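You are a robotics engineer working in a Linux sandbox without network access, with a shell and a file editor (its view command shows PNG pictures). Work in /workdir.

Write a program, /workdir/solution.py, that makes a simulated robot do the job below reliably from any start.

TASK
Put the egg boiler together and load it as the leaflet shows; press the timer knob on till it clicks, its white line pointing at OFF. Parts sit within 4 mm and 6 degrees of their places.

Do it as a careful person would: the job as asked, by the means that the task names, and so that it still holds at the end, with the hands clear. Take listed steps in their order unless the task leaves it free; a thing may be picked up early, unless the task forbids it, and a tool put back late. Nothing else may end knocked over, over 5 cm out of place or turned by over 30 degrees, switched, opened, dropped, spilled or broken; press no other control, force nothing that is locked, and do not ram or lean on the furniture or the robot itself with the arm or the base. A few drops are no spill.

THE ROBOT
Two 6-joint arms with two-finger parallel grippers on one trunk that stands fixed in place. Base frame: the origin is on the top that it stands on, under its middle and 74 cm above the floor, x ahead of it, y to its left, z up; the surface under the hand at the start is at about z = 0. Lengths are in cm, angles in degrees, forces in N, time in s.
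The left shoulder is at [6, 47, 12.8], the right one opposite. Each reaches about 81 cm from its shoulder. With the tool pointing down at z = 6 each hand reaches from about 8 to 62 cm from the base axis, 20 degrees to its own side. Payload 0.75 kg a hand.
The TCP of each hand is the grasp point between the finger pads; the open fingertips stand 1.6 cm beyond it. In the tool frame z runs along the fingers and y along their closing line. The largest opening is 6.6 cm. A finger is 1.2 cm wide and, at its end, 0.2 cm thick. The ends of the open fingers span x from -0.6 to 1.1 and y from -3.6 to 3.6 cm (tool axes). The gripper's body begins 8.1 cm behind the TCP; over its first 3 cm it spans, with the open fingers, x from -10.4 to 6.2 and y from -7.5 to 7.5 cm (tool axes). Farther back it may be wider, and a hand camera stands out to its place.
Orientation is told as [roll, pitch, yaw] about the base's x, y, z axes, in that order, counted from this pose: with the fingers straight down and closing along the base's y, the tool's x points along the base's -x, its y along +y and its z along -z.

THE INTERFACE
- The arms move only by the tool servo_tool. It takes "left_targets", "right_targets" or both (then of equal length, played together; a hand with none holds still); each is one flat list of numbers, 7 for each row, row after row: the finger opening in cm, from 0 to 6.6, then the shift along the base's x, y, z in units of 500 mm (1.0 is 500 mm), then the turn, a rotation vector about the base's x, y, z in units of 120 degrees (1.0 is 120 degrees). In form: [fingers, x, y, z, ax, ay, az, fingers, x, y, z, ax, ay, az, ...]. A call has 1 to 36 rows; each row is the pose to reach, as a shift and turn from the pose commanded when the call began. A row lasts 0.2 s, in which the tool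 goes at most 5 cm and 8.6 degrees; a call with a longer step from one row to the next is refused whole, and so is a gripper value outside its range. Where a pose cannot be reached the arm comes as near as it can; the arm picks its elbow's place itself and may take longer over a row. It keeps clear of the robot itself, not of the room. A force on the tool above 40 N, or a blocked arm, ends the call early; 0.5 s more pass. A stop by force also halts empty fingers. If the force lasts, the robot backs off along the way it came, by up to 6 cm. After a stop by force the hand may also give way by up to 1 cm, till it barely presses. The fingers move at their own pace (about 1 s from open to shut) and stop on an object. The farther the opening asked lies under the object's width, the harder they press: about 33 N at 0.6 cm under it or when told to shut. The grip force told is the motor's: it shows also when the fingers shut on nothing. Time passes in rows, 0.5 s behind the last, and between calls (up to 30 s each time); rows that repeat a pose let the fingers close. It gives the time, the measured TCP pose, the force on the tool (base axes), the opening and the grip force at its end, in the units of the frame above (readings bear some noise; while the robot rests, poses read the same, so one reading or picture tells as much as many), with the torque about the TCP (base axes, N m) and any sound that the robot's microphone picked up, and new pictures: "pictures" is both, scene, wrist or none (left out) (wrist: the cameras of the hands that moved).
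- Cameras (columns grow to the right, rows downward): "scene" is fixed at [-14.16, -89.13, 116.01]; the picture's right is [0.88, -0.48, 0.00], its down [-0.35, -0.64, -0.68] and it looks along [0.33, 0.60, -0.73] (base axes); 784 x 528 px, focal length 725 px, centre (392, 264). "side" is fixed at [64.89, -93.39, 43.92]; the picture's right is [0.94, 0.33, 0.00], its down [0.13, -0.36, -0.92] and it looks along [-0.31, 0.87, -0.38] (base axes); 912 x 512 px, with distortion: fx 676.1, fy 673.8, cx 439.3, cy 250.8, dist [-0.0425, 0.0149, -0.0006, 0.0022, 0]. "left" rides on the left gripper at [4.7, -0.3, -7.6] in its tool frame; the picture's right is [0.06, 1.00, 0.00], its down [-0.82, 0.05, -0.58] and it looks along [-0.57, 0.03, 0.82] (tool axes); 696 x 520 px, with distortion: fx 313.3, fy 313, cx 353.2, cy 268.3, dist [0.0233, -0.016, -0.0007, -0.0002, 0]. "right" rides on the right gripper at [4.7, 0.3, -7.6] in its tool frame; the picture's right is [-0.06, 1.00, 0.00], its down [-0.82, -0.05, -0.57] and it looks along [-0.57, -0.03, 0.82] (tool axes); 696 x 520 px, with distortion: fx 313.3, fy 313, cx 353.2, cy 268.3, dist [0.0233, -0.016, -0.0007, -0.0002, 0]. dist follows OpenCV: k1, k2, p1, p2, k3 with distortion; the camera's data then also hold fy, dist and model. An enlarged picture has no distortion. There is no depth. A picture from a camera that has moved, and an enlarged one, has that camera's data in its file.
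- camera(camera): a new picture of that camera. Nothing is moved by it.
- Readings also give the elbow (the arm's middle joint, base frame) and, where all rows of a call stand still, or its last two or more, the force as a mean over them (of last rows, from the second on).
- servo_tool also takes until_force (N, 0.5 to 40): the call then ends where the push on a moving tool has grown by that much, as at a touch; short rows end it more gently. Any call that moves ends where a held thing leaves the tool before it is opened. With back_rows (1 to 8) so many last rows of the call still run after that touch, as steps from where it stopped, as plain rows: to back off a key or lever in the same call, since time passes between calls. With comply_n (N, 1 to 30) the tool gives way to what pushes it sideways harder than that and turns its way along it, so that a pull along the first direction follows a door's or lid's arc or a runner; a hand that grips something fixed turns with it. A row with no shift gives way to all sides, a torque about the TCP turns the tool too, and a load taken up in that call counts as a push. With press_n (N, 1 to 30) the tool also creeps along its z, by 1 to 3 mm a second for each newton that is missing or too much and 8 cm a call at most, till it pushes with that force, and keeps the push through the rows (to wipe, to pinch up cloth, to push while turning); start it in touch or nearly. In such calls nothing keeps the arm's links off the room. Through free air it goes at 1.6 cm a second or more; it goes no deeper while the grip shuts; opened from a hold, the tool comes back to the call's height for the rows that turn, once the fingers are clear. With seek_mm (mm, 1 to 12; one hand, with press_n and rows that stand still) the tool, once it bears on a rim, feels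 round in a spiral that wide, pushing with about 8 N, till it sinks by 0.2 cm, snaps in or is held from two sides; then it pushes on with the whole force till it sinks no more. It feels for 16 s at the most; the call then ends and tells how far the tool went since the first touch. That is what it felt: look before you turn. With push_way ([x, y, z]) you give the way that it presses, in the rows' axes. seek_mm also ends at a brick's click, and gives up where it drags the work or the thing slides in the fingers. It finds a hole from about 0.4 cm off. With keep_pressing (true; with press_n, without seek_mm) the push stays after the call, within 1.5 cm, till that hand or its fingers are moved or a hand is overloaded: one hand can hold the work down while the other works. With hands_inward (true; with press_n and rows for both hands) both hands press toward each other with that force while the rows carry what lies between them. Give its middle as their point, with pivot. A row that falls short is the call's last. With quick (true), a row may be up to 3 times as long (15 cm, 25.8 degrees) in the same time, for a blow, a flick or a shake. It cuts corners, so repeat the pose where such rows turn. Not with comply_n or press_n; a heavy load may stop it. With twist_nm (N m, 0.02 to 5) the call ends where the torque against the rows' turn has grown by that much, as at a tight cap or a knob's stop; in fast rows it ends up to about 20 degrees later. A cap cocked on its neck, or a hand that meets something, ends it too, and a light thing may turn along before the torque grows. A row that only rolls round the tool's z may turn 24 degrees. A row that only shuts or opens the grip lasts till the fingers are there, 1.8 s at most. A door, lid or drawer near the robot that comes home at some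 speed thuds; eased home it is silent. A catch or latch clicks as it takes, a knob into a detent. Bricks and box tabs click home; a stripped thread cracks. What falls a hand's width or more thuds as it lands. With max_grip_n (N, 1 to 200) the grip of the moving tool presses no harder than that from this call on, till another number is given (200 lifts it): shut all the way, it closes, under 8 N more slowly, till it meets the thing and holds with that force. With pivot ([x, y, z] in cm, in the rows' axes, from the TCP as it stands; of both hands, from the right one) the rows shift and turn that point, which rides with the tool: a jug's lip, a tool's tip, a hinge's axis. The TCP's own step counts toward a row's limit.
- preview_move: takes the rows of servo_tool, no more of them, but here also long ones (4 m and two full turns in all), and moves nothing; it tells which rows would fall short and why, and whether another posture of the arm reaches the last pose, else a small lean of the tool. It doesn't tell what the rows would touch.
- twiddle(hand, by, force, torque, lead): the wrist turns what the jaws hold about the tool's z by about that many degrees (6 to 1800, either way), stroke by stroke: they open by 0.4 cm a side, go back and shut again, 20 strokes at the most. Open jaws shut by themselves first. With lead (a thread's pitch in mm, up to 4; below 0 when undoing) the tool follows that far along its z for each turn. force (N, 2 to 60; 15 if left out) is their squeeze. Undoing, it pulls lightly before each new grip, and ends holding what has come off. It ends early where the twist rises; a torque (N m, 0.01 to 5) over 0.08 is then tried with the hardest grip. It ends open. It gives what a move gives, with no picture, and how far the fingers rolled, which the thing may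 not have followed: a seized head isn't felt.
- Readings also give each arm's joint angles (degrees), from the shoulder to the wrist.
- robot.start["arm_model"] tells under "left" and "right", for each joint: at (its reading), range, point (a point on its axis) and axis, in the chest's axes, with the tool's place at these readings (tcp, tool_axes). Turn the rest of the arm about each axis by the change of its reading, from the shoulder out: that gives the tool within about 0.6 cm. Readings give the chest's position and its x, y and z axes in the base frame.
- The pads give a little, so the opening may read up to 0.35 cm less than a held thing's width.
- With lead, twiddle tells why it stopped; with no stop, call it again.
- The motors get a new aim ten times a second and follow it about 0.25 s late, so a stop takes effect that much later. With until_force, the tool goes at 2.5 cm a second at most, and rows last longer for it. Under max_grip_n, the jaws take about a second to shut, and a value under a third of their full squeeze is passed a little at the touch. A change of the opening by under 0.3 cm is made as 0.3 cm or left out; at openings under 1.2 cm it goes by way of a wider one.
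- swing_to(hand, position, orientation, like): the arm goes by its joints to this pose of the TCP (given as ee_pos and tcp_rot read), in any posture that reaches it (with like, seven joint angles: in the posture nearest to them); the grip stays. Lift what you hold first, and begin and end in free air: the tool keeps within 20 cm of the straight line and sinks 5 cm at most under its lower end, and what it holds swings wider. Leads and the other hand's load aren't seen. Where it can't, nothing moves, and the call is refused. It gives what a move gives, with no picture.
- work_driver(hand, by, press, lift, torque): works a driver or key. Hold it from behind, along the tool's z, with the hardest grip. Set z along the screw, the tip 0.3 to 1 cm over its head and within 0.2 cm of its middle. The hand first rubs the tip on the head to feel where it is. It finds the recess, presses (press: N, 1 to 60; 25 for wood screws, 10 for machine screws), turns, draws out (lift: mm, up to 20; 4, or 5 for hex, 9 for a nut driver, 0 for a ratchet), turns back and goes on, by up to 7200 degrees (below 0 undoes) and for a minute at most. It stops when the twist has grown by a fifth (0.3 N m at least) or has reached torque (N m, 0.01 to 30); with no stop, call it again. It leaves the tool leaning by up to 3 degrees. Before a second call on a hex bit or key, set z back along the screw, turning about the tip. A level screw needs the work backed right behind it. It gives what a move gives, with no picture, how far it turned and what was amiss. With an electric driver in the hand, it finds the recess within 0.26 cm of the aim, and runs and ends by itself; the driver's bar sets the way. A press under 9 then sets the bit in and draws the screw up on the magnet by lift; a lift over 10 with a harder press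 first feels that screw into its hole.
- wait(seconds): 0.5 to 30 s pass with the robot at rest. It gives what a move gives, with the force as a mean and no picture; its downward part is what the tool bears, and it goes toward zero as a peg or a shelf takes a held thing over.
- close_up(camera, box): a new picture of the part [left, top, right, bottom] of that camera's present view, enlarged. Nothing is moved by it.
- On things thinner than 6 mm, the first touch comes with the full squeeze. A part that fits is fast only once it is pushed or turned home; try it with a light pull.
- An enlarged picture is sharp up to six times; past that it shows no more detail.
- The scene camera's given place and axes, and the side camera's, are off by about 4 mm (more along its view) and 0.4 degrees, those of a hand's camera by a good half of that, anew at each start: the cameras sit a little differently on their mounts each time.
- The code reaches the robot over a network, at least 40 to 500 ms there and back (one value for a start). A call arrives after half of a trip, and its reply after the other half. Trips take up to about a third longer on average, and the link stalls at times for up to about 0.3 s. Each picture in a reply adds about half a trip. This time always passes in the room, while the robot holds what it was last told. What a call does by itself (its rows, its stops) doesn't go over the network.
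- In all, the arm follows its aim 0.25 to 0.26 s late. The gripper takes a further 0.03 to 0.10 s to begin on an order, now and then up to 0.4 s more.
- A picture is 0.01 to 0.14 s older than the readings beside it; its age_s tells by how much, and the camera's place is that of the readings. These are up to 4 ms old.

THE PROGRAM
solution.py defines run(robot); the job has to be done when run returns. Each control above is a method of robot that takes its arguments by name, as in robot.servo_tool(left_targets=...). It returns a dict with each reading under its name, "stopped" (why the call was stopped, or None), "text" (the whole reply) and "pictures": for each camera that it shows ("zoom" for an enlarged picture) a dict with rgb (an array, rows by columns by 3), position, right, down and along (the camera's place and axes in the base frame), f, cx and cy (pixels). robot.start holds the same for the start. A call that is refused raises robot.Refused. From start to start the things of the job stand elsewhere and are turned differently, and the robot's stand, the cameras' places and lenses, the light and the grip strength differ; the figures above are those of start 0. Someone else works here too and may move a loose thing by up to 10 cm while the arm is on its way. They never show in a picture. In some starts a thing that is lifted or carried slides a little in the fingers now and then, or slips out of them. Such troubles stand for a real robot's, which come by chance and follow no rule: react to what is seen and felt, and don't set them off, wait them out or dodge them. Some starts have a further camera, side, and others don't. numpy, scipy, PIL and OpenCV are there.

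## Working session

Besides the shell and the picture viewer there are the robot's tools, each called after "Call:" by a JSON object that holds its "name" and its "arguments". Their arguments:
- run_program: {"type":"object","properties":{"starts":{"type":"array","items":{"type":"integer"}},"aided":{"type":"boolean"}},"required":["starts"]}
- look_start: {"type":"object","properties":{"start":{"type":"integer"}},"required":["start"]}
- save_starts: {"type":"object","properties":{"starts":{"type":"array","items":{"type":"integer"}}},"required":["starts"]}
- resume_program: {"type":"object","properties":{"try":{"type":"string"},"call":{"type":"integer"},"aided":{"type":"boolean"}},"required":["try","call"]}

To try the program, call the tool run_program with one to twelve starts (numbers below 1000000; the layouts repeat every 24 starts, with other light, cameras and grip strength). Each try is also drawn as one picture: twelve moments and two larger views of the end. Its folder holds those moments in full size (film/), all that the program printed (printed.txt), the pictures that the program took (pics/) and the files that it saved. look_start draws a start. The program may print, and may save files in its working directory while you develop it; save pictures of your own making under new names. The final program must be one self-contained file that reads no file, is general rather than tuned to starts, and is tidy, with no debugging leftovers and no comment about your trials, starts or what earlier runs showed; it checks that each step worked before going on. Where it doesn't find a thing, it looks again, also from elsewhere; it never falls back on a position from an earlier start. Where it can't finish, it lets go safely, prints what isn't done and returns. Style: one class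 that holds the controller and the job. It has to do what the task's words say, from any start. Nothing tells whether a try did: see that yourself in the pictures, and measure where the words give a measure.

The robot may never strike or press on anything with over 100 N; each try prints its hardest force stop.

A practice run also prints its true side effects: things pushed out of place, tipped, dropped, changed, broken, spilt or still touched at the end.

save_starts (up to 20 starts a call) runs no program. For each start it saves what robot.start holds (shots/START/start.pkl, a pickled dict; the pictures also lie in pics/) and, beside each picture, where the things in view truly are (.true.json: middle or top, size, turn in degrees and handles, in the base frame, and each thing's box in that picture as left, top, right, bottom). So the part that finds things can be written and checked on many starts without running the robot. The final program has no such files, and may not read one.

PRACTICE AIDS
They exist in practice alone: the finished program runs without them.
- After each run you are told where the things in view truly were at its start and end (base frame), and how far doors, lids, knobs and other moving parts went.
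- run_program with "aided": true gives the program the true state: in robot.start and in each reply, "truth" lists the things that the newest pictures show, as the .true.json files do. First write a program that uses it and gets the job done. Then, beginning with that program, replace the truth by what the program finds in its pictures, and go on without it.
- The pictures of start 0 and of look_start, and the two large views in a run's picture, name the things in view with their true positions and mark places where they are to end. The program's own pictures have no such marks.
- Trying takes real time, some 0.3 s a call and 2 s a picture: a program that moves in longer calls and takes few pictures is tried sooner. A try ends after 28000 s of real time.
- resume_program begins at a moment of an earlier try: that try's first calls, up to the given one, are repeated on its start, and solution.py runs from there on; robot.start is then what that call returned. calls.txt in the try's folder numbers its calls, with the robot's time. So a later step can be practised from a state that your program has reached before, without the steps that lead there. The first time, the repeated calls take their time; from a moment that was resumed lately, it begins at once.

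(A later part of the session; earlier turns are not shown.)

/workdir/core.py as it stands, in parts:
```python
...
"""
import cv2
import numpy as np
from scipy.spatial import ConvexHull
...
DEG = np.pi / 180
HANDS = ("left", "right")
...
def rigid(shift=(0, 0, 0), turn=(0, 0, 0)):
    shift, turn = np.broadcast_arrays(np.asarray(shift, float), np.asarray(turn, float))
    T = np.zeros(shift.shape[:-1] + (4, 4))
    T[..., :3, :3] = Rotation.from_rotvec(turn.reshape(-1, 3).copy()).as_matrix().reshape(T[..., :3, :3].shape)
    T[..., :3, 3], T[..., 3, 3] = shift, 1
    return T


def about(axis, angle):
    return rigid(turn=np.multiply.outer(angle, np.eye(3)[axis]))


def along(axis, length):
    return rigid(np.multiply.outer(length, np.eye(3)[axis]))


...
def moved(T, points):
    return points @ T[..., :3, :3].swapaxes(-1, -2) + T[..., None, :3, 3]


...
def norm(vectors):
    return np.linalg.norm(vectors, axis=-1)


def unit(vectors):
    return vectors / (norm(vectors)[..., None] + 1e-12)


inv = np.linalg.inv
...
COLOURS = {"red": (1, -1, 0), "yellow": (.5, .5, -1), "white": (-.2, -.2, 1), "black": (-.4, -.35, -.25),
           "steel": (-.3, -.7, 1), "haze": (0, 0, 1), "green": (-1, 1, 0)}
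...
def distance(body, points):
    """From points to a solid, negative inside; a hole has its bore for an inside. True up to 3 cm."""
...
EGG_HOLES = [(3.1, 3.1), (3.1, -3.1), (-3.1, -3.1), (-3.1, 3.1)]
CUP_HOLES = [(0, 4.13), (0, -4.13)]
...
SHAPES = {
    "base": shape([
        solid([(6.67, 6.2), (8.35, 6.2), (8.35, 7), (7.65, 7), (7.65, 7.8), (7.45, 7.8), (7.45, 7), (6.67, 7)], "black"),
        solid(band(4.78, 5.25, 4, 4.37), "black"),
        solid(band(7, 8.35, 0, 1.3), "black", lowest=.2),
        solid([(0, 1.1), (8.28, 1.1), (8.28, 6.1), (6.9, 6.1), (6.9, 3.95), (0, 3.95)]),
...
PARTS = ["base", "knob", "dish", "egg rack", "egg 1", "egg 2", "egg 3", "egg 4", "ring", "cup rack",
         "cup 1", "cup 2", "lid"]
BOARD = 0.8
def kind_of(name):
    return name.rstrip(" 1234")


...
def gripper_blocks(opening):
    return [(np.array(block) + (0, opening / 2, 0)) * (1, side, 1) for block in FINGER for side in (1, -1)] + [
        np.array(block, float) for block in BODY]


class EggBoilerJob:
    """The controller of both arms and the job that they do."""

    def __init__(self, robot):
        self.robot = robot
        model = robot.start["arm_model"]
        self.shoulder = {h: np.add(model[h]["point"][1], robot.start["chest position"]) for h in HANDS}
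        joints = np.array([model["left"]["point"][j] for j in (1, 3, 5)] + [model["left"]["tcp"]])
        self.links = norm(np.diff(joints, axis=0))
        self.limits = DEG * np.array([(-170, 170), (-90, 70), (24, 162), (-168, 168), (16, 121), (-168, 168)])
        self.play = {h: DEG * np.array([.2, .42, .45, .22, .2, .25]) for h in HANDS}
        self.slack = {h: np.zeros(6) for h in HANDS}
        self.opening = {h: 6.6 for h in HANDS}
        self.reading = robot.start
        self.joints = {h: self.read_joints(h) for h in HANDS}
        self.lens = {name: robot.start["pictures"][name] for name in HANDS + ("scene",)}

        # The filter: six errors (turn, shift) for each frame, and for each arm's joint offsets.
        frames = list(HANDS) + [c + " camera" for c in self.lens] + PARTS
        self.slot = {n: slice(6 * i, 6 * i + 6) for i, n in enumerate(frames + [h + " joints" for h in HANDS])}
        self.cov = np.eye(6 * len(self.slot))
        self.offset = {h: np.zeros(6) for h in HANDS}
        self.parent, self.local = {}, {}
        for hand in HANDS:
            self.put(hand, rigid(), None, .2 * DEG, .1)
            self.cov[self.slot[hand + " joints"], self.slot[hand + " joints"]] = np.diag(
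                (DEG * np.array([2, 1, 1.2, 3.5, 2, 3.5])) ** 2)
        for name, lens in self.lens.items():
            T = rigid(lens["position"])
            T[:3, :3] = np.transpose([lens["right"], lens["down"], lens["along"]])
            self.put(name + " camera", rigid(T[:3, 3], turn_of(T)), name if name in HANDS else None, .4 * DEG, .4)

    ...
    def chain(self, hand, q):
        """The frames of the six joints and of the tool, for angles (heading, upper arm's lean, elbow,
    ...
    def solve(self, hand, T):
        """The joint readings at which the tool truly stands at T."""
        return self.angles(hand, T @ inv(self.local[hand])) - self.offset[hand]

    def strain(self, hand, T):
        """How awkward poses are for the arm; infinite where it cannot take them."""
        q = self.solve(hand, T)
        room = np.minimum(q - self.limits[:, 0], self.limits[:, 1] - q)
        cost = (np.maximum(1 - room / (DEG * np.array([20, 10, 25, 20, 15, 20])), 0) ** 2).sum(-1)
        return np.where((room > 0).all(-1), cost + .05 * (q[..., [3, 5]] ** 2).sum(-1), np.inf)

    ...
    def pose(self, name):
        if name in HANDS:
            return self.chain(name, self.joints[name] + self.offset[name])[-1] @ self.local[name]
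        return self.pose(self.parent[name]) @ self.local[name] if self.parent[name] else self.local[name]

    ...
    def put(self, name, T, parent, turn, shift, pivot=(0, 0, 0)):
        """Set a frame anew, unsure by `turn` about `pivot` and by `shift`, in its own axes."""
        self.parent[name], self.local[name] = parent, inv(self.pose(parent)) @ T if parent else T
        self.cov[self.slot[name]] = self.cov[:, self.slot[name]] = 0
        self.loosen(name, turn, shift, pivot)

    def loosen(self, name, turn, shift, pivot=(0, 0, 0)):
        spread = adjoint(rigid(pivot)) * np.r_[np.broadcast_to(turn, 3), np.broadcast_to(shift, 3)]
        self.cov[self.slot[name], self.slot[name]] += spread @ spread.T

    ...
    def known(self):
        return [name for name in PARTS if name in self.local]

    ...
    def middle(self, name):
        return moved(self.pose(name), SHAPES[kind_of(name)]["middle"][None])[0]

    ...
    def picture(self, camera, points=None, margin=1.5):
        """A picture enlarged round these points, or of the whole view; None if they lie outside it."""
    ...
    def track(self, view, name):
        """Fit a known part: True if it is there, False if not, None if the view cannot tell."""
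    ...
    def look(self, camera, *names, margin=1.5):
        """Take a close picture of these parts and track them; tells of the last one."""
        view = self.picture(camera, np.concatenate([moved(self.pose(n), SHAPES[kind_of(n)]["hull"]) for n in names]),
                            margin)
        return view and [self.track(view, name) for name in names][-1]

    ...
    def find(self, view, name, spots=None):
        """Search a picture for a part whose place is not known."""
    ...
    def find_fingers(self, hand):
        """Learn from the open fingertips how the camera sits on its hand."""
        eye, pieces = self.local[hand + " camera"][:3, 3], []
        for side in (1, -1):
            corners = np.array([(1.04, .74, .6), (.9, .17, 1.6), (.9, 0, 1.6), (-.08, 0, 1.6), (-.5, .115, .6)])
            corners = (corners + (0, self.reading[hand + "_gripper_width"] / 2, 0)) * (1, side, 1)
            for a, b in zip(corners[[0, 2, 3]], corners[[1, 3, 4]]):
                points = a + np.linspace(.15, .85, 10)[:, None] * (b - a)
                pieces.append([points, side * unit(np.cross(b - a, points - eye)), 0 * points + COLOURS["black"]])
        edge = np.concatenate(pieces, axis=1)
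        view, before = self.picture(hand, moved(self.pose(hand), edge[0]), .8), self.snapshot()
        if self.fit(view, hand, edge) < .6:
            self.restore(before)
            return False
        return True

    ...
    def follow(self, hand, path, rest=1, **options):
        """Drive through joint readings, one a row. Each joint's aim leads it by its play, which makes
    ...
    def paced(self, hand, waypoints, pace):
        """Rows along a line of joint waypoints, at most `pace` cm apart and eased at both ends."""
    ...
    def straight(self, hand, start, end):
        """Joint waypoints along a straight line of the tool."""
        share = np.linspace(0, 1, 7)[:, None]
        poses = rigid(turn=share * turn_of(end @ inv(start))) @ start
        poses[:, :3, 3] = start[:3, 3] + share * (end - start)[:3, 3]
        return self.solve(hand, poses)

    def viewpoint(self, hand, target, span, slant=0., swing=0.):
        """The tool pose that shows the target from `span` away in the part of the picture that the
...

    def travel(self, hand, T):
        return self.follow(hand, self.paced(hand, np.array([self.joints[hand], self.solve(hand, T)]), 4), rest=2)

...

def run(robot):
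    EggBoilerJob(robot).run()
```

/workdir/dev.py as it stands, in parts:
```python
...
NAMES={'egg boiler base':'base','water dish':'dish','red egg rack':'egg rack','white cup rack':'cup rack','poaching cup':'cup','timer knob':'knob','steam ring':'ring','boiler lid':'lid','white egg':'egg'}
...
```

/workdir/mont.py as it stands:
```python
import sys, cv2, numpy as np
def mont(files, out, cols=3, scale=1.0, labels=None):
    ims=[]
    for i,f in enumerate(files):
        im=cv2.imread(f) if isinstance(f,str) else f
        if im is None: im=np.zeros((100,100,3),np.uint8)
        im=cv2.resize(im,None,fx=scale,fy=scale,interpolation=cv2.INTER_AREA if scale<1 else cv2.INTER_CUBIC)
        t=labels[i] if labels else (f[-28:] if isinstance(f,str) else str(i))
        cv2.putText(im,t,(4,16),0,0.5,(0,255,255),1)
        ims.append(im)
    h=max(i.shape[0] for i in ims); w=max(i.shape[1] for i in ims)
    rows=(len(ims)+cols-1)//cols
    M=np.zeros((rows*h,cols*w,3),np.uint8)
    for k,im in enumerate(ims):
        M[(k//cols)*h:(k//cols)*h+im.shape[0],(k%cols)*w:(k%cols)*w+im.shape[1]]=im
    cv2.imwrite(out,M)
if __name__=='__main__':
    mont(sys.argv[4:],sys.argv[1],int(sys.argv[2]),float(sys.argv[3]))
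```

View /workdir/view/a.png

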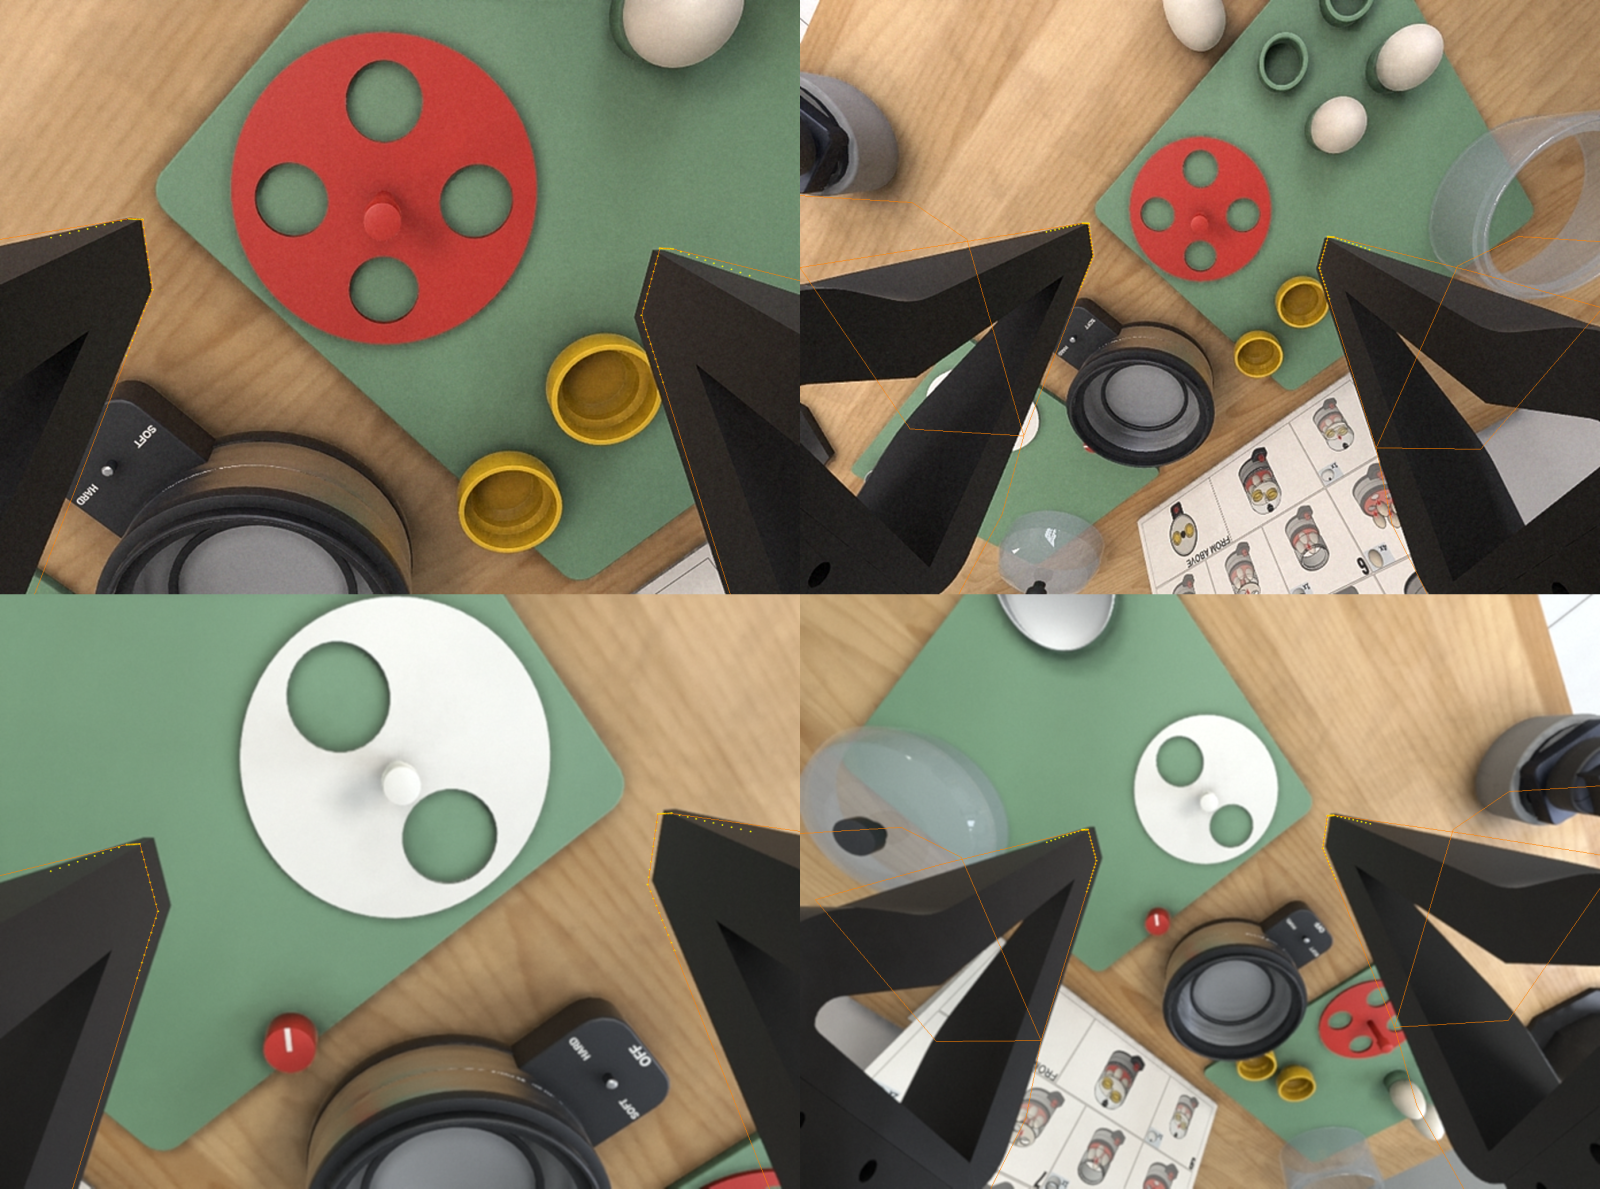

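```bash
cd /workdir; ls runs/005_start14/pics | grep png | tr '\n' ' '; python3 mont.py view/a.png 5 0.45 runs/005_start14/pics/*zoom.png
```

```text
000_left.png 000_right.png 000_scene.png 000_side.png 004_zoom.png 005_zoom.png 006_zoom.png 007_zoom.png 008_zoom.png 009_zoom.png 010_zoom.png 011_zoom.png 012_zoom.png 013_zoom.png 014_zoom.png 015_zoom.png 016_zoom.png 017_zoom.png 018_zoom.png 019_zoom.png 021_zoom.png 022_zoom.png 024_right.png 025_zoom.png 028_right.png 029_zoom.png 032_right.png 033_zoom.png 036_right.png 037_zoom.png 039_right.png 041_zoom.png 043_right.png 044_zoom.png 047_right.png 048_zoom.png 051_right.png 052_zoom.png 054_right.png 056_zoom.png 058_right.png 059_zoom.png 064_left.png 066_zoom.png 068_left.png 069_zoom.png 072_left.png 073_zoom.png 076_left.png 077_zoom.png 079_left.png 081_zoom.png 083_left.png 084_zoom.png 087_left.png 088_zoom.png 090_left.png 092_zoom.png 093_left.png 094_zoom.png 095_zoom.png 096_zoom.png 
```

View /workdir/view/a.png

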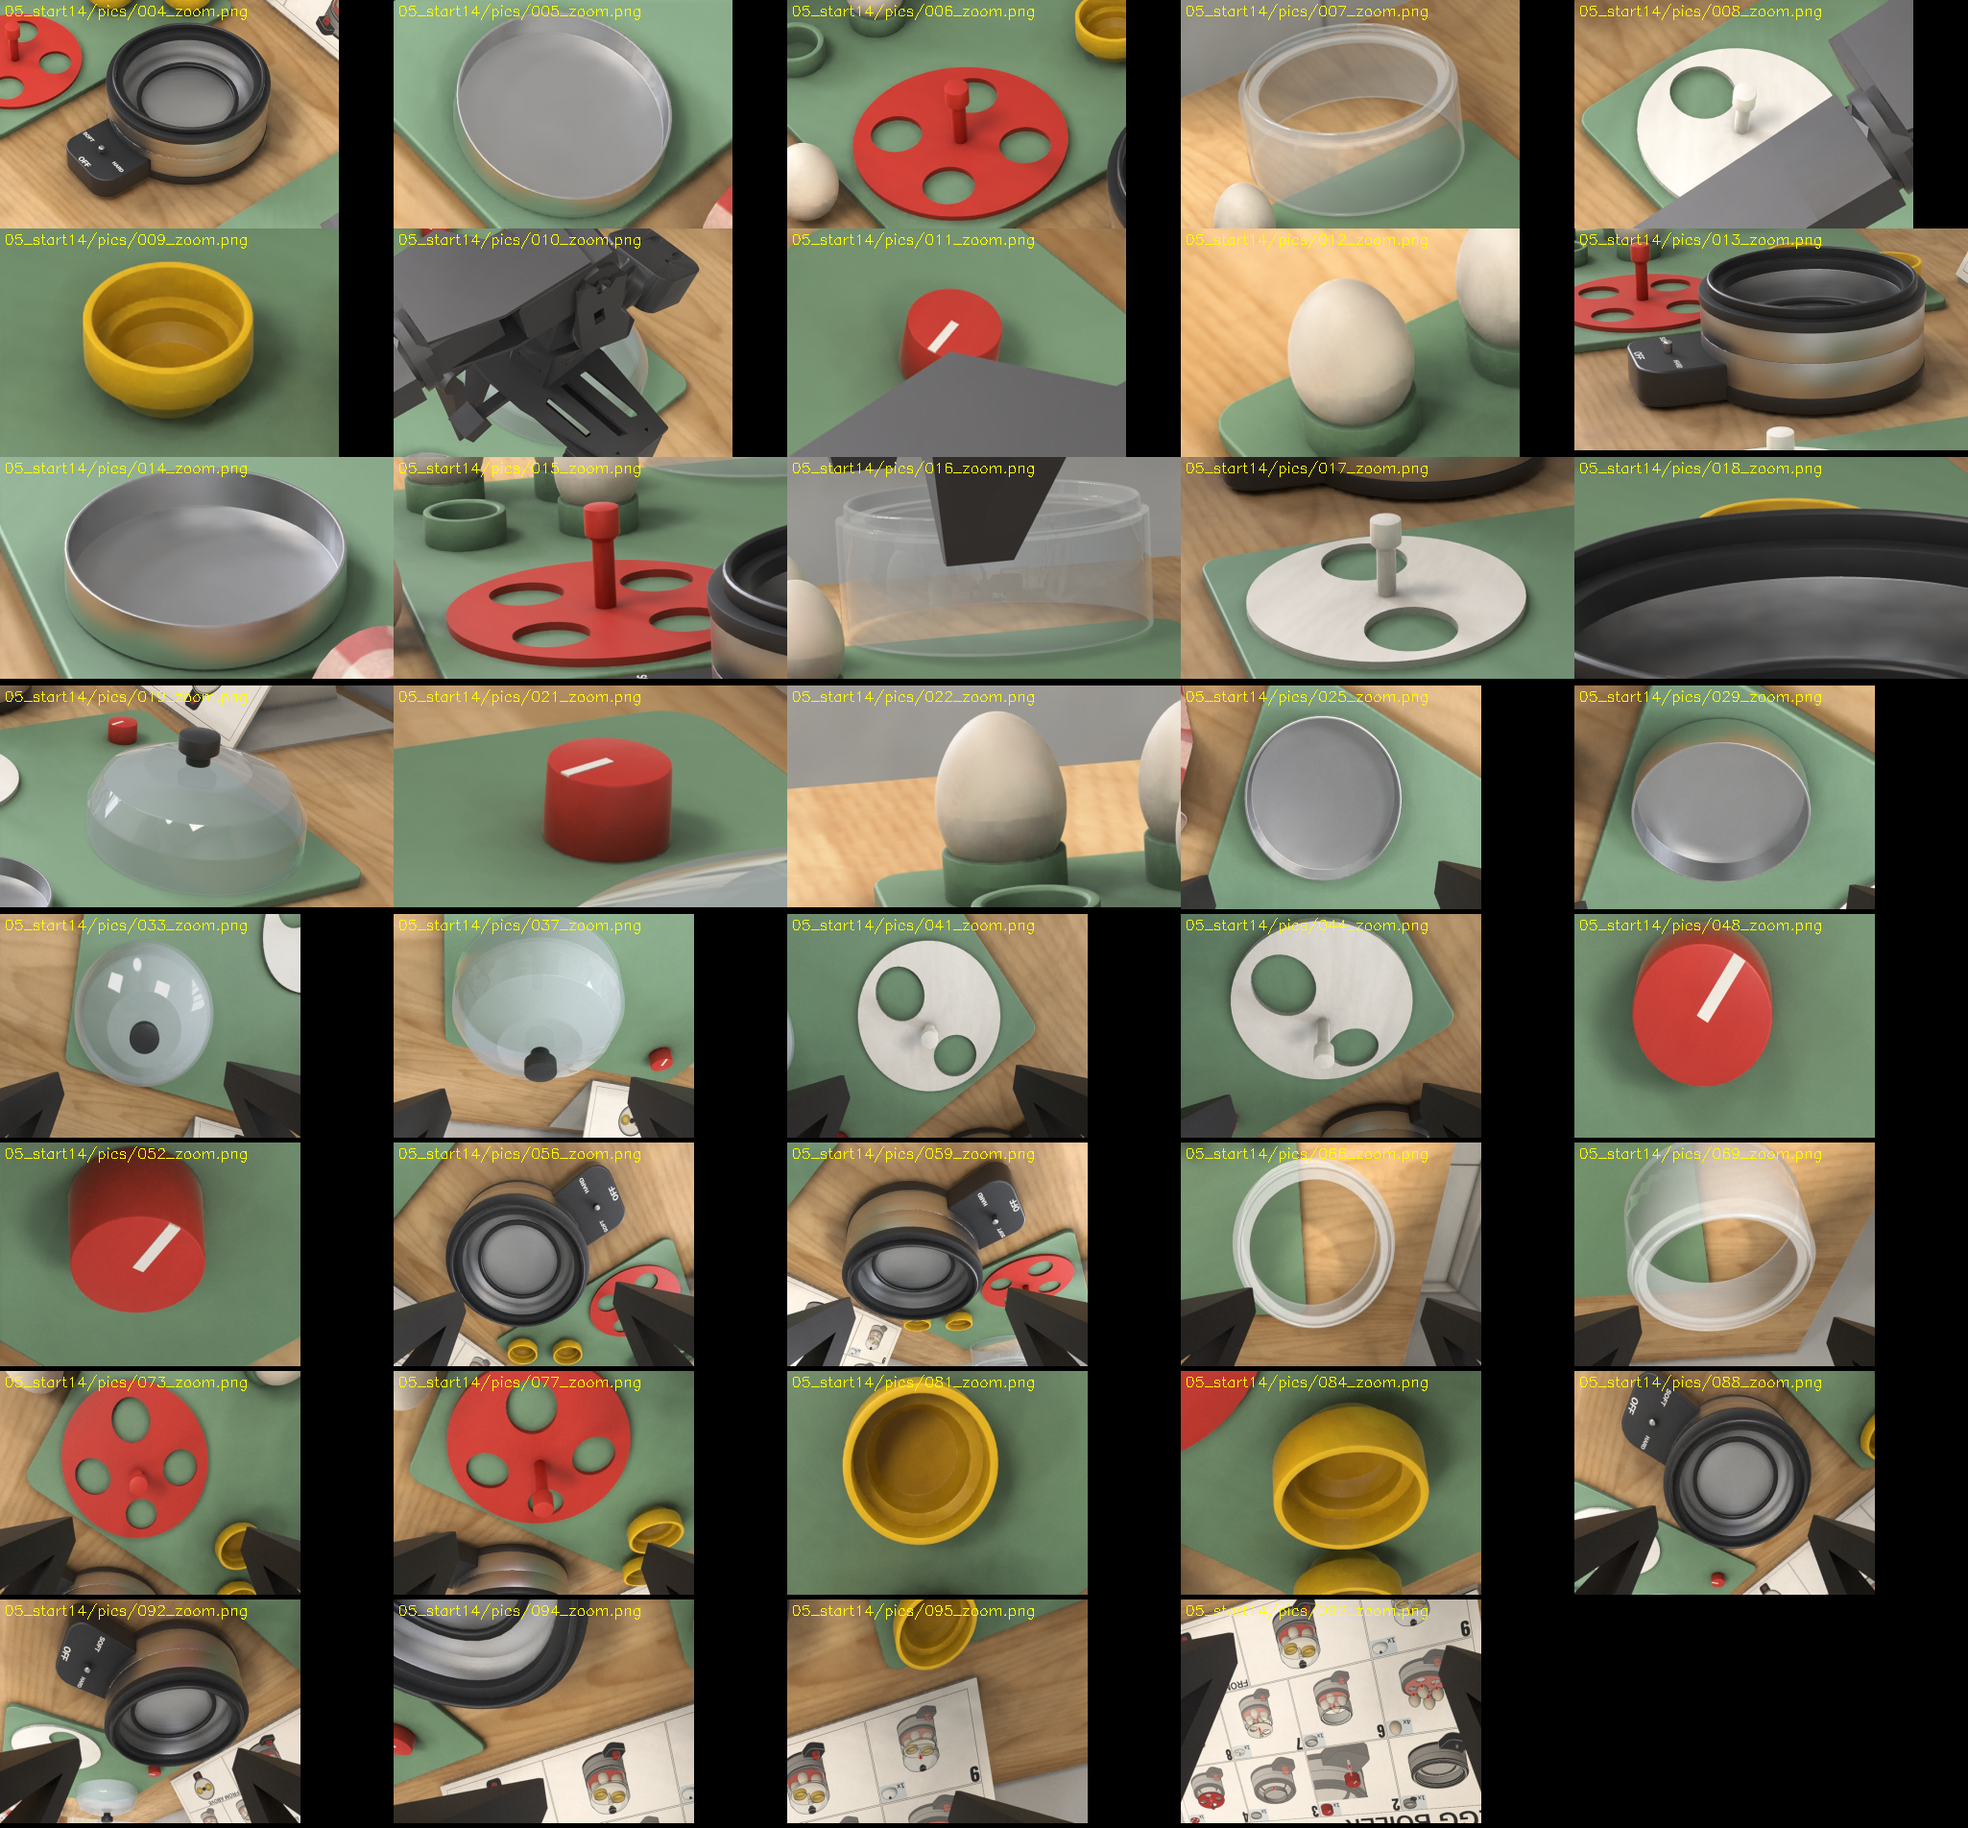

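```bash
cd /workdir; python3 - <<'EOF'
import glob,json,numpy as np
for s in range(24):
    T={}
    for f in glob.glob(f'shots/{s}/pics/*.true.json'):
        d=json.load(open(f)); d=d if isinstance(d,list) else d.get('things',d)
        for t in d: T[(t['name'],tuple(t.get('centre') or t.get('top')))]=t
    L=[t for t in T.values() if 'leaflet' in t['name']]; B=[t for t in T.values() if 'base' in t['name']]
    print(s,[(t['centre'],t['yaw'],t['size']) for t in L],[(t['centre'],t['yaw']) for t in B],[(t['centre'],t['tilt'],t['yaw']) for t in T.values() if t['name']=='white egg' and t['tilt']>5])
print(list(T.values())[0])
EOF
```

```text
0 [([66.6, -1.6, 13.3], -90.0, [42.0, 19.3, 26.5])] [([37.0, 0.0, 3.9], -90.0)] [([19.3, 47.0, 2.1], 101, -174.0), ([17.3, 30.6, 2.2], 90, 89.0)]
1 [] [([37.0, 0.0, 3.9], -90.0)] []
2 [([67.5, 0.6, 13.3], -91.0, [42.0, 19.3, 26.5])] [([38.2, -0.1, 3.9], -86.0)] [([16.5, 28.8, 2.2], 89, 78.0)]
3 [([66.5, 5.2, 13.3], -90.0, [42.0, 19.3, 26.5])] [([37.0, 0.0, 3.9], -90.0)] [([16.8, 35.2, 2.2], 90, -90.0)]
4 [([66.7, -4.5, 13.3], -88.0, [42.0, 19.3, 26.5])] [([35.1, -0.9, 3.9], -89.0)] [([16.3, 33.8, 2.3], 75, -22.0)]
5 [([66.1, 4.6, 13.3], -92.0, [42.0, 19.3, 26.5])] [([36.4, -0.1, 3.9], -93.0)] [([16.1, 37.1, 2.2], 93, -89.0)]
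6 [] [([39.2, 4.6, 3.9], -87.0)] [([17.2, 34.3, 2.2], 87, 55.0)]
7 [] [([40.3, 5.0, 3.9], -87.0)] []
8 [] [([39.7, -1.3, 3.9], -89.0)] [([18.1, 38.8, 2.1], 100, -88.0)]
9 [([66.9, -7.2, 13.3], -88.0, [42.0, 19.3, 26.5])] [([37.4, -5.0, 3.9], -93.0)] [([33.2, 43.8, 2.2], 89, 172.0)]
10 [] [([38.9, -1.9, 3.9], -91.0)] [([18.8, 44.6, 2.0], 101, -110.0), ([34.2, 48.4, 2.2], 88, -154.0)]
11 [([66.3, 1.8, 13.3], -88.0, [42.0, 19.3, 26.5])] [([37.0, 0.0, 3.9], -90.0)] [([32.1, 50.0, 2.2], 91, 4.0)]
12 [([65.7, 0.6, 13.3], -89.0, [42.0, 19.3, 26.5])] [([35.1, -0.1, 3.9], -86.0)] []
13 [] [([37.3, 0.7, 3.9], -92.0)] [([29.6, 49.5, 2.3], 77, -6.0)]
14 [] [([35.7, 1.2, 3.9], -92.0)] []
15 [([66.6, 0.7, 13.3], -89.0, [42.0, 19.3, 26.5])] [([36.4, -0.3, 3.9], -92.0)] []
16 [] [([36.0, -4.1, 3.9], -92.0)] [([26.8, 44.0, 2.3], 74, -14.0)]
17 [([66.6, 1.4, 13.3], -89.0, [42.0, 19.3, 26.5])] [([35.8, -0.2, 3.9], 83.0)] [([15.1, 35.3, 2.2], 87, -83.0)]
18 [([67.5, 1.0, 13.3], -90.0, [42.0, 19.3, 26.5])] [([37.4, -1.4, 3.9], -91.0)] []
19 [([65.5, 0.0, 13.3], -90.0, [42.0, 19.3, 26.5])] [([35.3, 0.5, 3.9], -93.0)] [([19.7, 43.2, 2.7], 27, -91.0), ([27.3, 49.3, 2.3], 76, 176.0)]
20 [([66.8, 2.1, 13.3], -90.0, [42.0, 19.3, 26.5])] [([36.9, -0.5, 3.9], -90.0)] []
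21 [([66.9, -4.5, 13.3], -92.0, [42.0, 19.3, 26.5])] [([35.9, 0.1, 3.9], -90.0)] [([21.3, 48.7, 2.3], 77, -16.0)]
22 [([66.0, -1.0, 13.3], -88.0, [42.0, 19.3, 26.5])] [([36.2, -5.9, 3.9], -87.0)] []
23 [([66.5, -1.6, 13.3], -88.0, [42.0, 19.3, 26.5])] [([38.6, 1.2, 3.9], 92.0)] [([38.8, 29.0, 2.9], 95, -88.0)]
{'name': 'egg boiler base', 'centre': [38.6, 1.2, 3.9], 'size': [16.7, 21.7, 7.8], 'yaw': 92.0, 'tilt': 0, 'foot_top_z': [0.0, 7.8], 'box': [-18, 26, 159, 236]}
```

```bash
cd /workdir; cp core.py core_v1.py; python3 - <<'EOF'
s=open('core.py').read()

# ---- grips table and gripper cloud
s=s.replace('''class EggBoilerJob:
    """The controller''','''@lru_cache
def gripper_cloud(opening):
    """Points on the gripper's edges; the two fingertips come first."""
    lines = [np.linspace(block[a], block[b], int(norm(block[a] - block[b]) / (.5 if i < 2 else 1.3)) + 2)
             for i, block in enumerate(gripper_blocks(opening))
             for a, b in {tuple(sorted(face[[k, k - 1]])) for face in ConvexHull(block).simplices for k in range(3)}]
    return np.unique(np.concatenate(lines).round(1), axis=0)


# How each kind is gripped: at (r, z), with the fingertips `reach` beyond that; the width there, the
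# openings to come and to go with, the squeeze (N), the most that the tool may lean (degrees), and
# the heights over its seat from which the part comes down and at which it enters.
Grip = namedtuple("Grip", "r z reach width come go force lean above enters")
GRIPS = {
    "knob": Grip(0, 1.2, .5, 2.8, 5, 4, 200, 45, 4, 1.1),
    "dish": Grip(4.55, 1.3, .6, .1, 2.5, .8, 200, 20, 5, .8),
    "egg rack": Grip(0, 4.55, .5, 1.6, 6.6, 4, 200, 45, 3, 1.2),
    "egg": Grip(0, -.3, .8, 4.3, 6.4, 5.4, 10, 70, 4, 1.2),
    "ring": Grip(7.42, 5.85, .8, 1.45, 4, 2.8, 200, 35, 7, 1.2),
    "cup rack": Grip(0, 3.95, .5, 1.6, 6.6, 4, 200, 50, 3, 1.2),
    "cup": Grip(0, 2.15, .4, 5.6, 6.6, 6.6, 12, 45, 3.5, 1.6),
    "lid": Grip(0, 7.75, .5, 3, 6.6, 5, 200, 55, 6, 1.2),
}
SHAFT = 10.6
SEATS = {"knob": ("base", [(SHAFT, 0, 3.2)], 0), "dish": ("base", [(0, 0, 4)], 0), "egg rack": ("base", [(0, 0, 7)], 0),
         "egg": ("egg rack", [(*hole, 2.32) for hole in EGG_HOLES], 0), "ring": ("base", [(0, 0, 7)], 0),
         "cup rack": ("ring", [(0, 0, 6)], 0), "cup": ("cup rack", [(*hole, -.9) for hole in CUP_HOLES], 0),
         "lid": ("ring", [(0, 0, 6)], 0)}


class EggBoilerJob:
    """The controller''')
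s=s.replace('import cv2\n','from collections import namedtuple\nfrom functools import lru_cache\n\nimport cv2\n')
s=s.replace('''        self.opening = {h: 6.6 for h in HANDS}
''','''        self.opening = {h: 6.6 for h in HANDS}
        self.done = []
''')
# fingers
a=s.index('        eye, pieces = self.local[hand + " camera"]'); b=s.index('        edge = np.concatenate(pieces, axis=1)')
s=s[:a]+'''        eye, pieces = self.local[hand + " camera"][:3, 3], []
        for side in (1, -1):
            corners = np.array([(1.15, .74, .6), (.9, .17, 1.6), (.9, 0, 1.6), (-.08, 0, 1.6), (-.5, .115, .6)])
            corners = (corners + (0, self.reading[hand + "_gripper_width"] / 2, 0)) * (1, side, 1)
            for a, b in zip(corners[[0, 2, 3]], corners[[1, 3, 4]]):
                points = a + np.linspace(.15, .85, 10)[:, None] * (b - a)
                normals = unit(np.cross(b - a, points - eye))
                normals *= np.sign(normals @ (a - corners.mean(0)))[:, None]
                pieces.append([points, normals, 0 * points + COLOURS["black"]])
'''+s[b:]
a=s.index('    def travel(self, hand, T):'); b=s.index('def run(robot):')
s=s[:a]+'''    def clearance(self, points, ignore=()):
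        """The distance from points to the nearest thing that stands on the table, up to 3 cm."""
        x, y, z = np.moveaxis(points, -1, 0)
        gap = np.minimum(3, np.maximum(.8 * (55.5 + .72 * z - x), np.abs(y) - 30))  # the leaflet's room
        gap = np.minimum(gap, np.hypot(x, y) - 7)  # the trunk
        for shoulder in self.shoulder.values():
            span = norm(points[..., :2] - shoulder[:2])
            gap = np.minimum(gap, np.minimum(span - 7, np.maximum(span - 10, z - 2)))
        for name in self.known():
            model = SHAPES[kind_of(name)]
            if name not in ignore and self.parent[name] not in HANDS:
                near = norm(points - self.middle(name)) < model["radius"] + 3
                if near.any():
                    local, own = moved(inv(self.pose(name)), points[near]), 3
                    for body in model["solids"]:
                        if body["kind"] != "mark":
                            own = (np.maximum(own, -distance(body, local)) if body["kind"] == "hole"
                                   else np.minimum(own, distance(body, local)))
                    gap[near] = np.minimum(gap[near], own)
        return gap

    def room(self, poses, opening, ignore=()):
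        """The gripper's clearance at these tool poses. Only its fingertips may come near the boards."""
        cloud = gripper_cloud(opening)
        points = moved(poses, cloud)
        floor = np.interp(cloud[:, 2], (-3, 0), (2.4, BOARD - .5))
        return np.minimum(self.clearance(points, ignore), points[..., 2] - floor).min(-1)

    def held(self, hand):
        return next((name for name in self.known() if self.parent[name] == hand), None)

    def travel(self, hand, T, pace=4):
        """Go to a pose by the joints, rising on the way as far as is needed to clear everything."""
        ends = np.array([self.joints[hand], self.solve(hand, T)])
        load, best = self.held(hand), (-np.inf, None)
        for lifts in sorted(((a, b) for a in (0, 3, 7, 12, 20) for b in (0, 3, 7, 12, 20)), key=sum):
            raised = self.solve(hand, along(2, lifts) @ self.chain(hand, ends + self.offset[hand])[-1] @ self.local[hand])
            waypoints = np.array([ends[0], *np.clip(raised, *self.limits.T)[np.array(lifts) > 0], ends[1]])
            line = np.r_[ends[:1], self.paced(hand, waypoints, 1.5)]
            poses = self.chain(hand, line + self.offset[hand])[-1] @ self.local[hand]
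            gaps = self.room(poses, self.opening[hand])
            if load:
                points = moved(poses @ self.local[load], SHAPES[kind_of(load)]["hull"])
                gaps = np.minimum(gaps, np.minimum(self.clearance(points), points[..., 2] - 1.5).min(1))
            from_ends = norm(poses[:, None, :3, 3] - poses[[0, -1], :3, 3])
            spare = (gaps - np.minimum(2, (np.minimum(gaps[[0, -1]], 1) - .2 + .25 * from_ends).min(1))).min()
            if spare > best[0] + .05:
                best = spare, waypoints
            if spare >= 0:
                break
        return self.follow(hand, self.paced(hand, best[1], pace), rest=2)

    def glide(self, hand, T, tolerance=.12, tries=4, pace=1.2):
        """Go straight to a pose, and correct what is left until the tool is within the tolerance."""
        for _ in range(tries):
            if not self.follow(hand, self.paced(hand, self.straight(hand, self.pose(hand), T), pace)):
                return False
            if self.miss(hand, T) < tolerance:
                break
        return True

    def miss(self, hand, T):
        """How far the fingers, or the middle of what they hold, are from where they would be at T."""
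        load = self.held(hand)
        point = self.local[load][:, 3] if load else np.array([0, 0, 1, 1])
        return norm(((self.pose(hand) - T) @ point)[:3] * (1, 1, .5))

    def fingers(self, hand, opening, force=200):
        self.opening[hand] = opening
        self.follow(hand, [self.joints[hand]], rest=2, max_grip_n=force)
        return self.reading[hand + "_gripper_width"]

    def park(self, hand):
        side = np.sign(self.shoulder[hand][1])
        self.travel(hand, rigid(self.shoulder[hand] + (20, -4 * side, 15)) @ about(2, -.2 * side) @ about(1, np.pi))

    # ------------------------------------------------------------ planning

    def seats(self, name):
        """The poses in which the part may end, in the base frame."""
        support, places, _ = SEATS[kind_of(name)]
        turns = SHAPES[kind_of(name)]["turns"] or 36
        places = [p for p in moved(self.pose(support), np.array(places, float))
                  if all(norm(p - self.pose(n)[:3, 3]) > 2 for n in self.done if n != name and kind_of(n) == kind_of(name))]
        upright = self.pose(support if kind_of(name) == "egg" else "base") @ about(2, np.arange(turns) * 2 * np.pi / turns)
        poses = np.repeat(upright[None], len(places), 0)
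        poses[..., :3, 3] = np.array(places)[:, None]
        return poses.reshape(-1, 4, 4)

    def grasps(self, name, T):
        """Tool poses in the frame of a part that rests at T, and how much each is disliked."""
        grip = GRIPS[kind_of(name)]
        level = np.arctan2(T[2, 1], T[2, 0]) if kind_of(name) == "egg" else 0
        swing, lean, side = (a.ravel() for a in np.meshgrid(
            level + np.arange(0, 360, 10) * DEG, np.arange(-grip.lean, grip.lean + 1, 5) * DEG, np.unique([grip.r, -grip.r])))
        poses = (about(2, swing) @ along(1, side) @ along(2, grip.z) @ about(1, np.pi - lean)
                 @ rigid((-.35, 0, grip.reach - 1.6)))
        slope = (T @ poses)[:, 2, 1]
        keep = np.abs(slope) < .2
        return poses[keep], (lean ** 2 + 15 * slope ** 2)[keep]

    def plan(self, name, T, goals, hands=HANDS, grasps=None):
        """The best (cost, hand, grasp, goal) that takes the part from T to one of the goals, or None.
        With `grasps` given, the part is in the hand already."""
        grip, best, gaps = GRIPS[kind_of(name)], (20, None), {}
        grasps, dislike = (grasps, np.zeros(1)) if T is None else self.grasps(name, T)
        back = along(2, [0, -2, -5])

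        def crowding(pose, opening, ignore):
            key = opening, (pose * 50).round().astype(int).tobytes()
            if key not in gaps:
                gap = self.room(pose @ back, opening, ignore).min()
                gaps[key] = np.inf if gap < .15 else 4 * max(1 - gap, 0) ** 2
            return gaps[key]

        for hand in hands:
            places = goals[:, None] @ grasps
            cost = dislike + self.strain(hand, places) + .3 * (
                self.strain(hand, along(2, grip.above) @ places) + self.strain(hand, places @ along(2, -4)))
            if T is not None:
                picks = T @ grasps
                cost = cost + self.strain(hand, picks) + .3 * (
                    self.strain(hand, along(2, 3) @ picks) + self.strain(hand, picks @ along(2, -6)))
            for goal, grasp in zip(*np.unravel_index(np.argsort(cost, axis=None), cost.shape)):
                total = cost[goal, grasp]
                if total >= best[0]:
                    break
                if T is not None:
                    total += crowding(picks[grasp], grip.come, [name])
                if total < best[0]:
                    total += crowding(places[goal, grasp], grip.go, [name])
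                if total < best[0]:
                    best = total, hand, grasps[grasp], goals[goal]
        return best if best[1] else None

    # ------------------------------------------------------------ the job

    def scan(self, camera):
        """Track the known parts in a whole picture, and search it for the others."""
        view = self.picture(camera)
        for name in sorted(PARTS, key=lambda n: (n not in self.local, "rack" not in n)):
            if name in self.local:
                self.track(view, name)
            else:
                self.find(view, name)

    def survey(self):
        """Look the table over with both hands, which also calibrates them."""
        for hand in HANDS:
            self.park(hand)
        for hand in HANDS:
            side = np.sign(self.shoulder[hand][1])
            for x, y, slant, swing in ((27, 22, 5, 0), (23, 38, 0, 45), (46, 36, 15, -45), (44, 16, 25, 0), (35, 0, 25, 15)):
                self.travel(hand, self.viewpoint(hand, np.array([x, y * side, 0]), 38, slant * DEG, swing * side * DEG))
                if x == 27:
                    self.find_fingers(hand)
                self.scan(hand)
            self.park(hand)

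    def pick(self, name, hand, grasp):
        """Take the part up with this grasp and learn how it lies in the fingers."""
        grip = GRIPS[kind_of(name)]
        self.opening[hand] = 6.6
        self.travel(hand, self.pose(name) @ grasp @ along(2, -6))
        for back in (2.5, 0):
            self.loosen(name, 1 * DEG, .1)
            if not self.look(hand, name):
                raise RuntimeError(f"the {name} is not where it was")
            self.opening[hand] = grip.come
            self.glide(hand, self.pose(name) @ grasp @ along(2, -back), .3 if back else .12)
        width = self.fingers(hand, 0, grip.force)
        if abs(width - grip.width) > .5:
            raise RuntimeError(f"the fingers missed the {name}")
        T = self.pose(name)
        T = self.pose(hand) @ along(1, -(inv(self.pose(hand)) @ T @ grasp)[1, 3]) @ inv(self.pose(hand)) @ T
        self.put(name, T, hand, 3 * DEG, .15, grasp[:3, 3])
        self.glide(hand, along(2, 3) @ self.pose(hand), 1)
        self.look(hand, name)

    def place(self, name, hand):
        """Carry the held part to its seat and let go of it."""
        grip, support = GRIPS[kind_of(name)], SEATS[kind_of(name)][0]
        plan = self.plan(name, None, self.seats(name), [hand], inv(self.local[name])[None])
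        if not plan:
            raise RuntimeError(f"the {name} cannot be brought to its place")
        seat = inv(self.pose(support)) @ plan[3]

        def aim(height):
            return along(2, height) @ self.pose(support) @ seat @ inv(self.local[name])

        self.travel(hand, aim(grip.above), 3)
        for height in (grip.enters + .3, grip.enters, 0):
            self.loosen(name, 1 * DEG, .05)
            self.look(hand, "base", support, name)
            self.glide(hand, aim(height), .1, 4 if height else 1, .6)
        if name == "knob":
            self.press(hand)
        self.look(hand, "base", support, name)
        self.fingers(hand, grip.go)
        self.put(name, self.pose(support) @ seat, support, 2 * DEG, (.2, .2, .1))
        self.glide(hand, self.pose(hand) @ along(2, -4), 1)
        self.fingers(hand, 6.6)
        self.look(hand, "base", support, name)

    def press(self, hand):
        self.follow(hand, [self.joints[hand]] * 10, press_n=20, push_way=[0, 0, -1])

    def install(self, name):
        plan = self.plan(name, self.pose(name), self.seats(name))
        if not plan:
            raise RuntimeError(f"no grasp brings the {name} to its place")
        _, hand, grasp, _ = plan
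        self.park(HANDS[hand == "left"])
        self.pick(name, hand, grasp)
        self.place(name, hand)
        self.done.append(name)

    def run(self):
        self.survey()
        for name in PARTS[1:]:
            self.install(name)
        for hand in HANDS:
            self.park(hand)


'''+s[b:]
open('core.py','w').write(s)
EOF
cat > truth.py <<'EOF'
import glob,json,pickle
from core import *
import dev
def things(s):
    T={}
    for f in glob.glob(f'/workdir/shots/{s}/pics/*.true.json'):
        d=json.load(open(f)); d=d if isinstance(d,list) else d.get('things',d)
        for t in d: T[(t['name'],tuple(t['centre']))]=t
    return list(T.values())
def truejob(s,cls=EggBoilerJob,eggaz=0):
    class R: start=pickle.load(open(f'/workdir/shots/{s}/start.pkl','rb')); calls=[]; nz=0; truth=None
    j=cls(R); cnt={}
    for t in things(s):
        k=dev.NAMES.get(t['name'])
        if not k: continue
        cnt[k]=cnt.get(k,0)+1; n=k+' %d'%cnt[k] if k in('egg','cup') else k
        T=rigid(t['centre'])@about(2,(t['yaw']-90)*DEG)
        if k=='egg': T=T@about(2,eggaz)@about(1,t['tilt']*DEG)
        else: T=T@along(2,-t['size'][2]/2)
        if k=='base': T=T@along(0,-2.5)
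        j.put(n,T,None,.01,.1)
    return j
EOF
cat > t2.py <<'EOF'
from truth import *
import time,sys
for s in map(int,sys.argv[1:]):
    j=truejob(s); out=[]
    for n in PARTS[1:]:
        if n not in j.local: out.append(n+' unseen'); 
        if n not in j.local:
            j.put(n,j.seats(n)[0],None,.01,.1); j.done.append(n); continue
        t=time.time(); p=j.plan(n,j.pose(n),j.seats(n))
        if p:
            A=j.pose(n)@p[2]; B=p[3]@p[2]; f=lambda T:round(np.degrees(np.arccos(-T[2,2])))
            out.append('%s %s %.1f %d>%d'%(n,p[1][0],p[0],f(A),f(B))+(' (%.0fs)'%(time.time()-t) if time.time()-t>1.5 else ''))
        else: out.append(n+' NONE (%.0fs)'%(time.time()-t))
        j.put(n,p[3] if p else j.seats(n)[0],None,.01,.1); j.done.append(n)
    print(s,' | '.join(out),flush=True)
EOF
python3 -c "
from core import *
print(len(gripper_cloud(4)))"; timeout 500 python3 t2.py 0 1 2 3 7 17 22 23
```

```text
810
0 knob r 0.6 15>15 | dish NONE (1s) | egg rack l 0.1 20>20 | egg 1 NONE (0s) | egg 2 l 0.2 5>5 | egg 3 l 2.2 35>55 | egg 4 NONE (1s) | ring l 0.1 15>15 | cup rack r 0.3 25>25 | cup 1 l 1.8 10>10 | cup 2 l 2.7 25>25 | lid r 0.3 30>30
1 knob NONE (0s) | dish NONE (1s) | egg rack l 0.1 20>20 | egg 1 l 0.5 0>0 | egg 2 l 0.8 25>25 | egg 3 r 0.8 30>30 | egg 4 l 1.0 30>30 | ring l 0.1 15>15 | cup rack r 0.3 25>25 | cup 1 l 1.8 10>10 | cup 2 l 2.6 25>25 | lid r 0.3 30>30
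2 knob r 0.3 0>0 | dish NONE (1s) | egg rack l 0.1 20>20 | egg 1 NONE (0s) | egg 2 l 0.3 5>5 | egg 3 l 1.0 30>30 | egg 4 NONE (1s) | ring l 0.1 15>15 | cup rack r 0.3 25>25 | cup 1 l 1.9 10>10 | cup 2 l 2.7 30>30 | lid r 0.4 30>30
3 knob r 0.6 0>0 | dish NONE (1s) | egg rack l 0.1 20>20 | egg 1 l 5.0 22>70 | egg 2 l 0.2 5>5 | egg 3 l 1.3 25>25 | egg 4 l 2.0 45>45 | ring l 0.1 15>15 | cup rack r 0.3 25>25 | cup 1 l 1.8 10>10 | cup 2 l 2.6 25>25 | lid r 0.4 30>30/workdir/t2.py:11: RuntimeWarning: invalid value encountered in arccos
  A=j.pose(n)@p[2]; B=p[3]@p[2]; f=lambda T:round(np.degrees(np.arccos(-T[2,2])))
Traceback (most recent call last):
  File "/workdir/t2.py", line 12, in <module>
    out.append('%s %s %.1f %d>%d'%(n,p[1][0],p[0],f(A),f(B))+(' (%.0fs)'%(time.time()-t) if time.time()-t>1.5 else ''))
                                                       ~^^^
  File "/workdir/t2.py", line 11, in <lambda>
    A=j.pose(n)@p[2]; B=p[3]@p[2]; f=lambda T:round(np.degrees(np.arccos(-T[2,2])))
                                              ~~~~~^^^^^^^^^^^^^^^^^^^^^^^^^^^^^^^^
ValueError: cannot convert float NaN to integer
```

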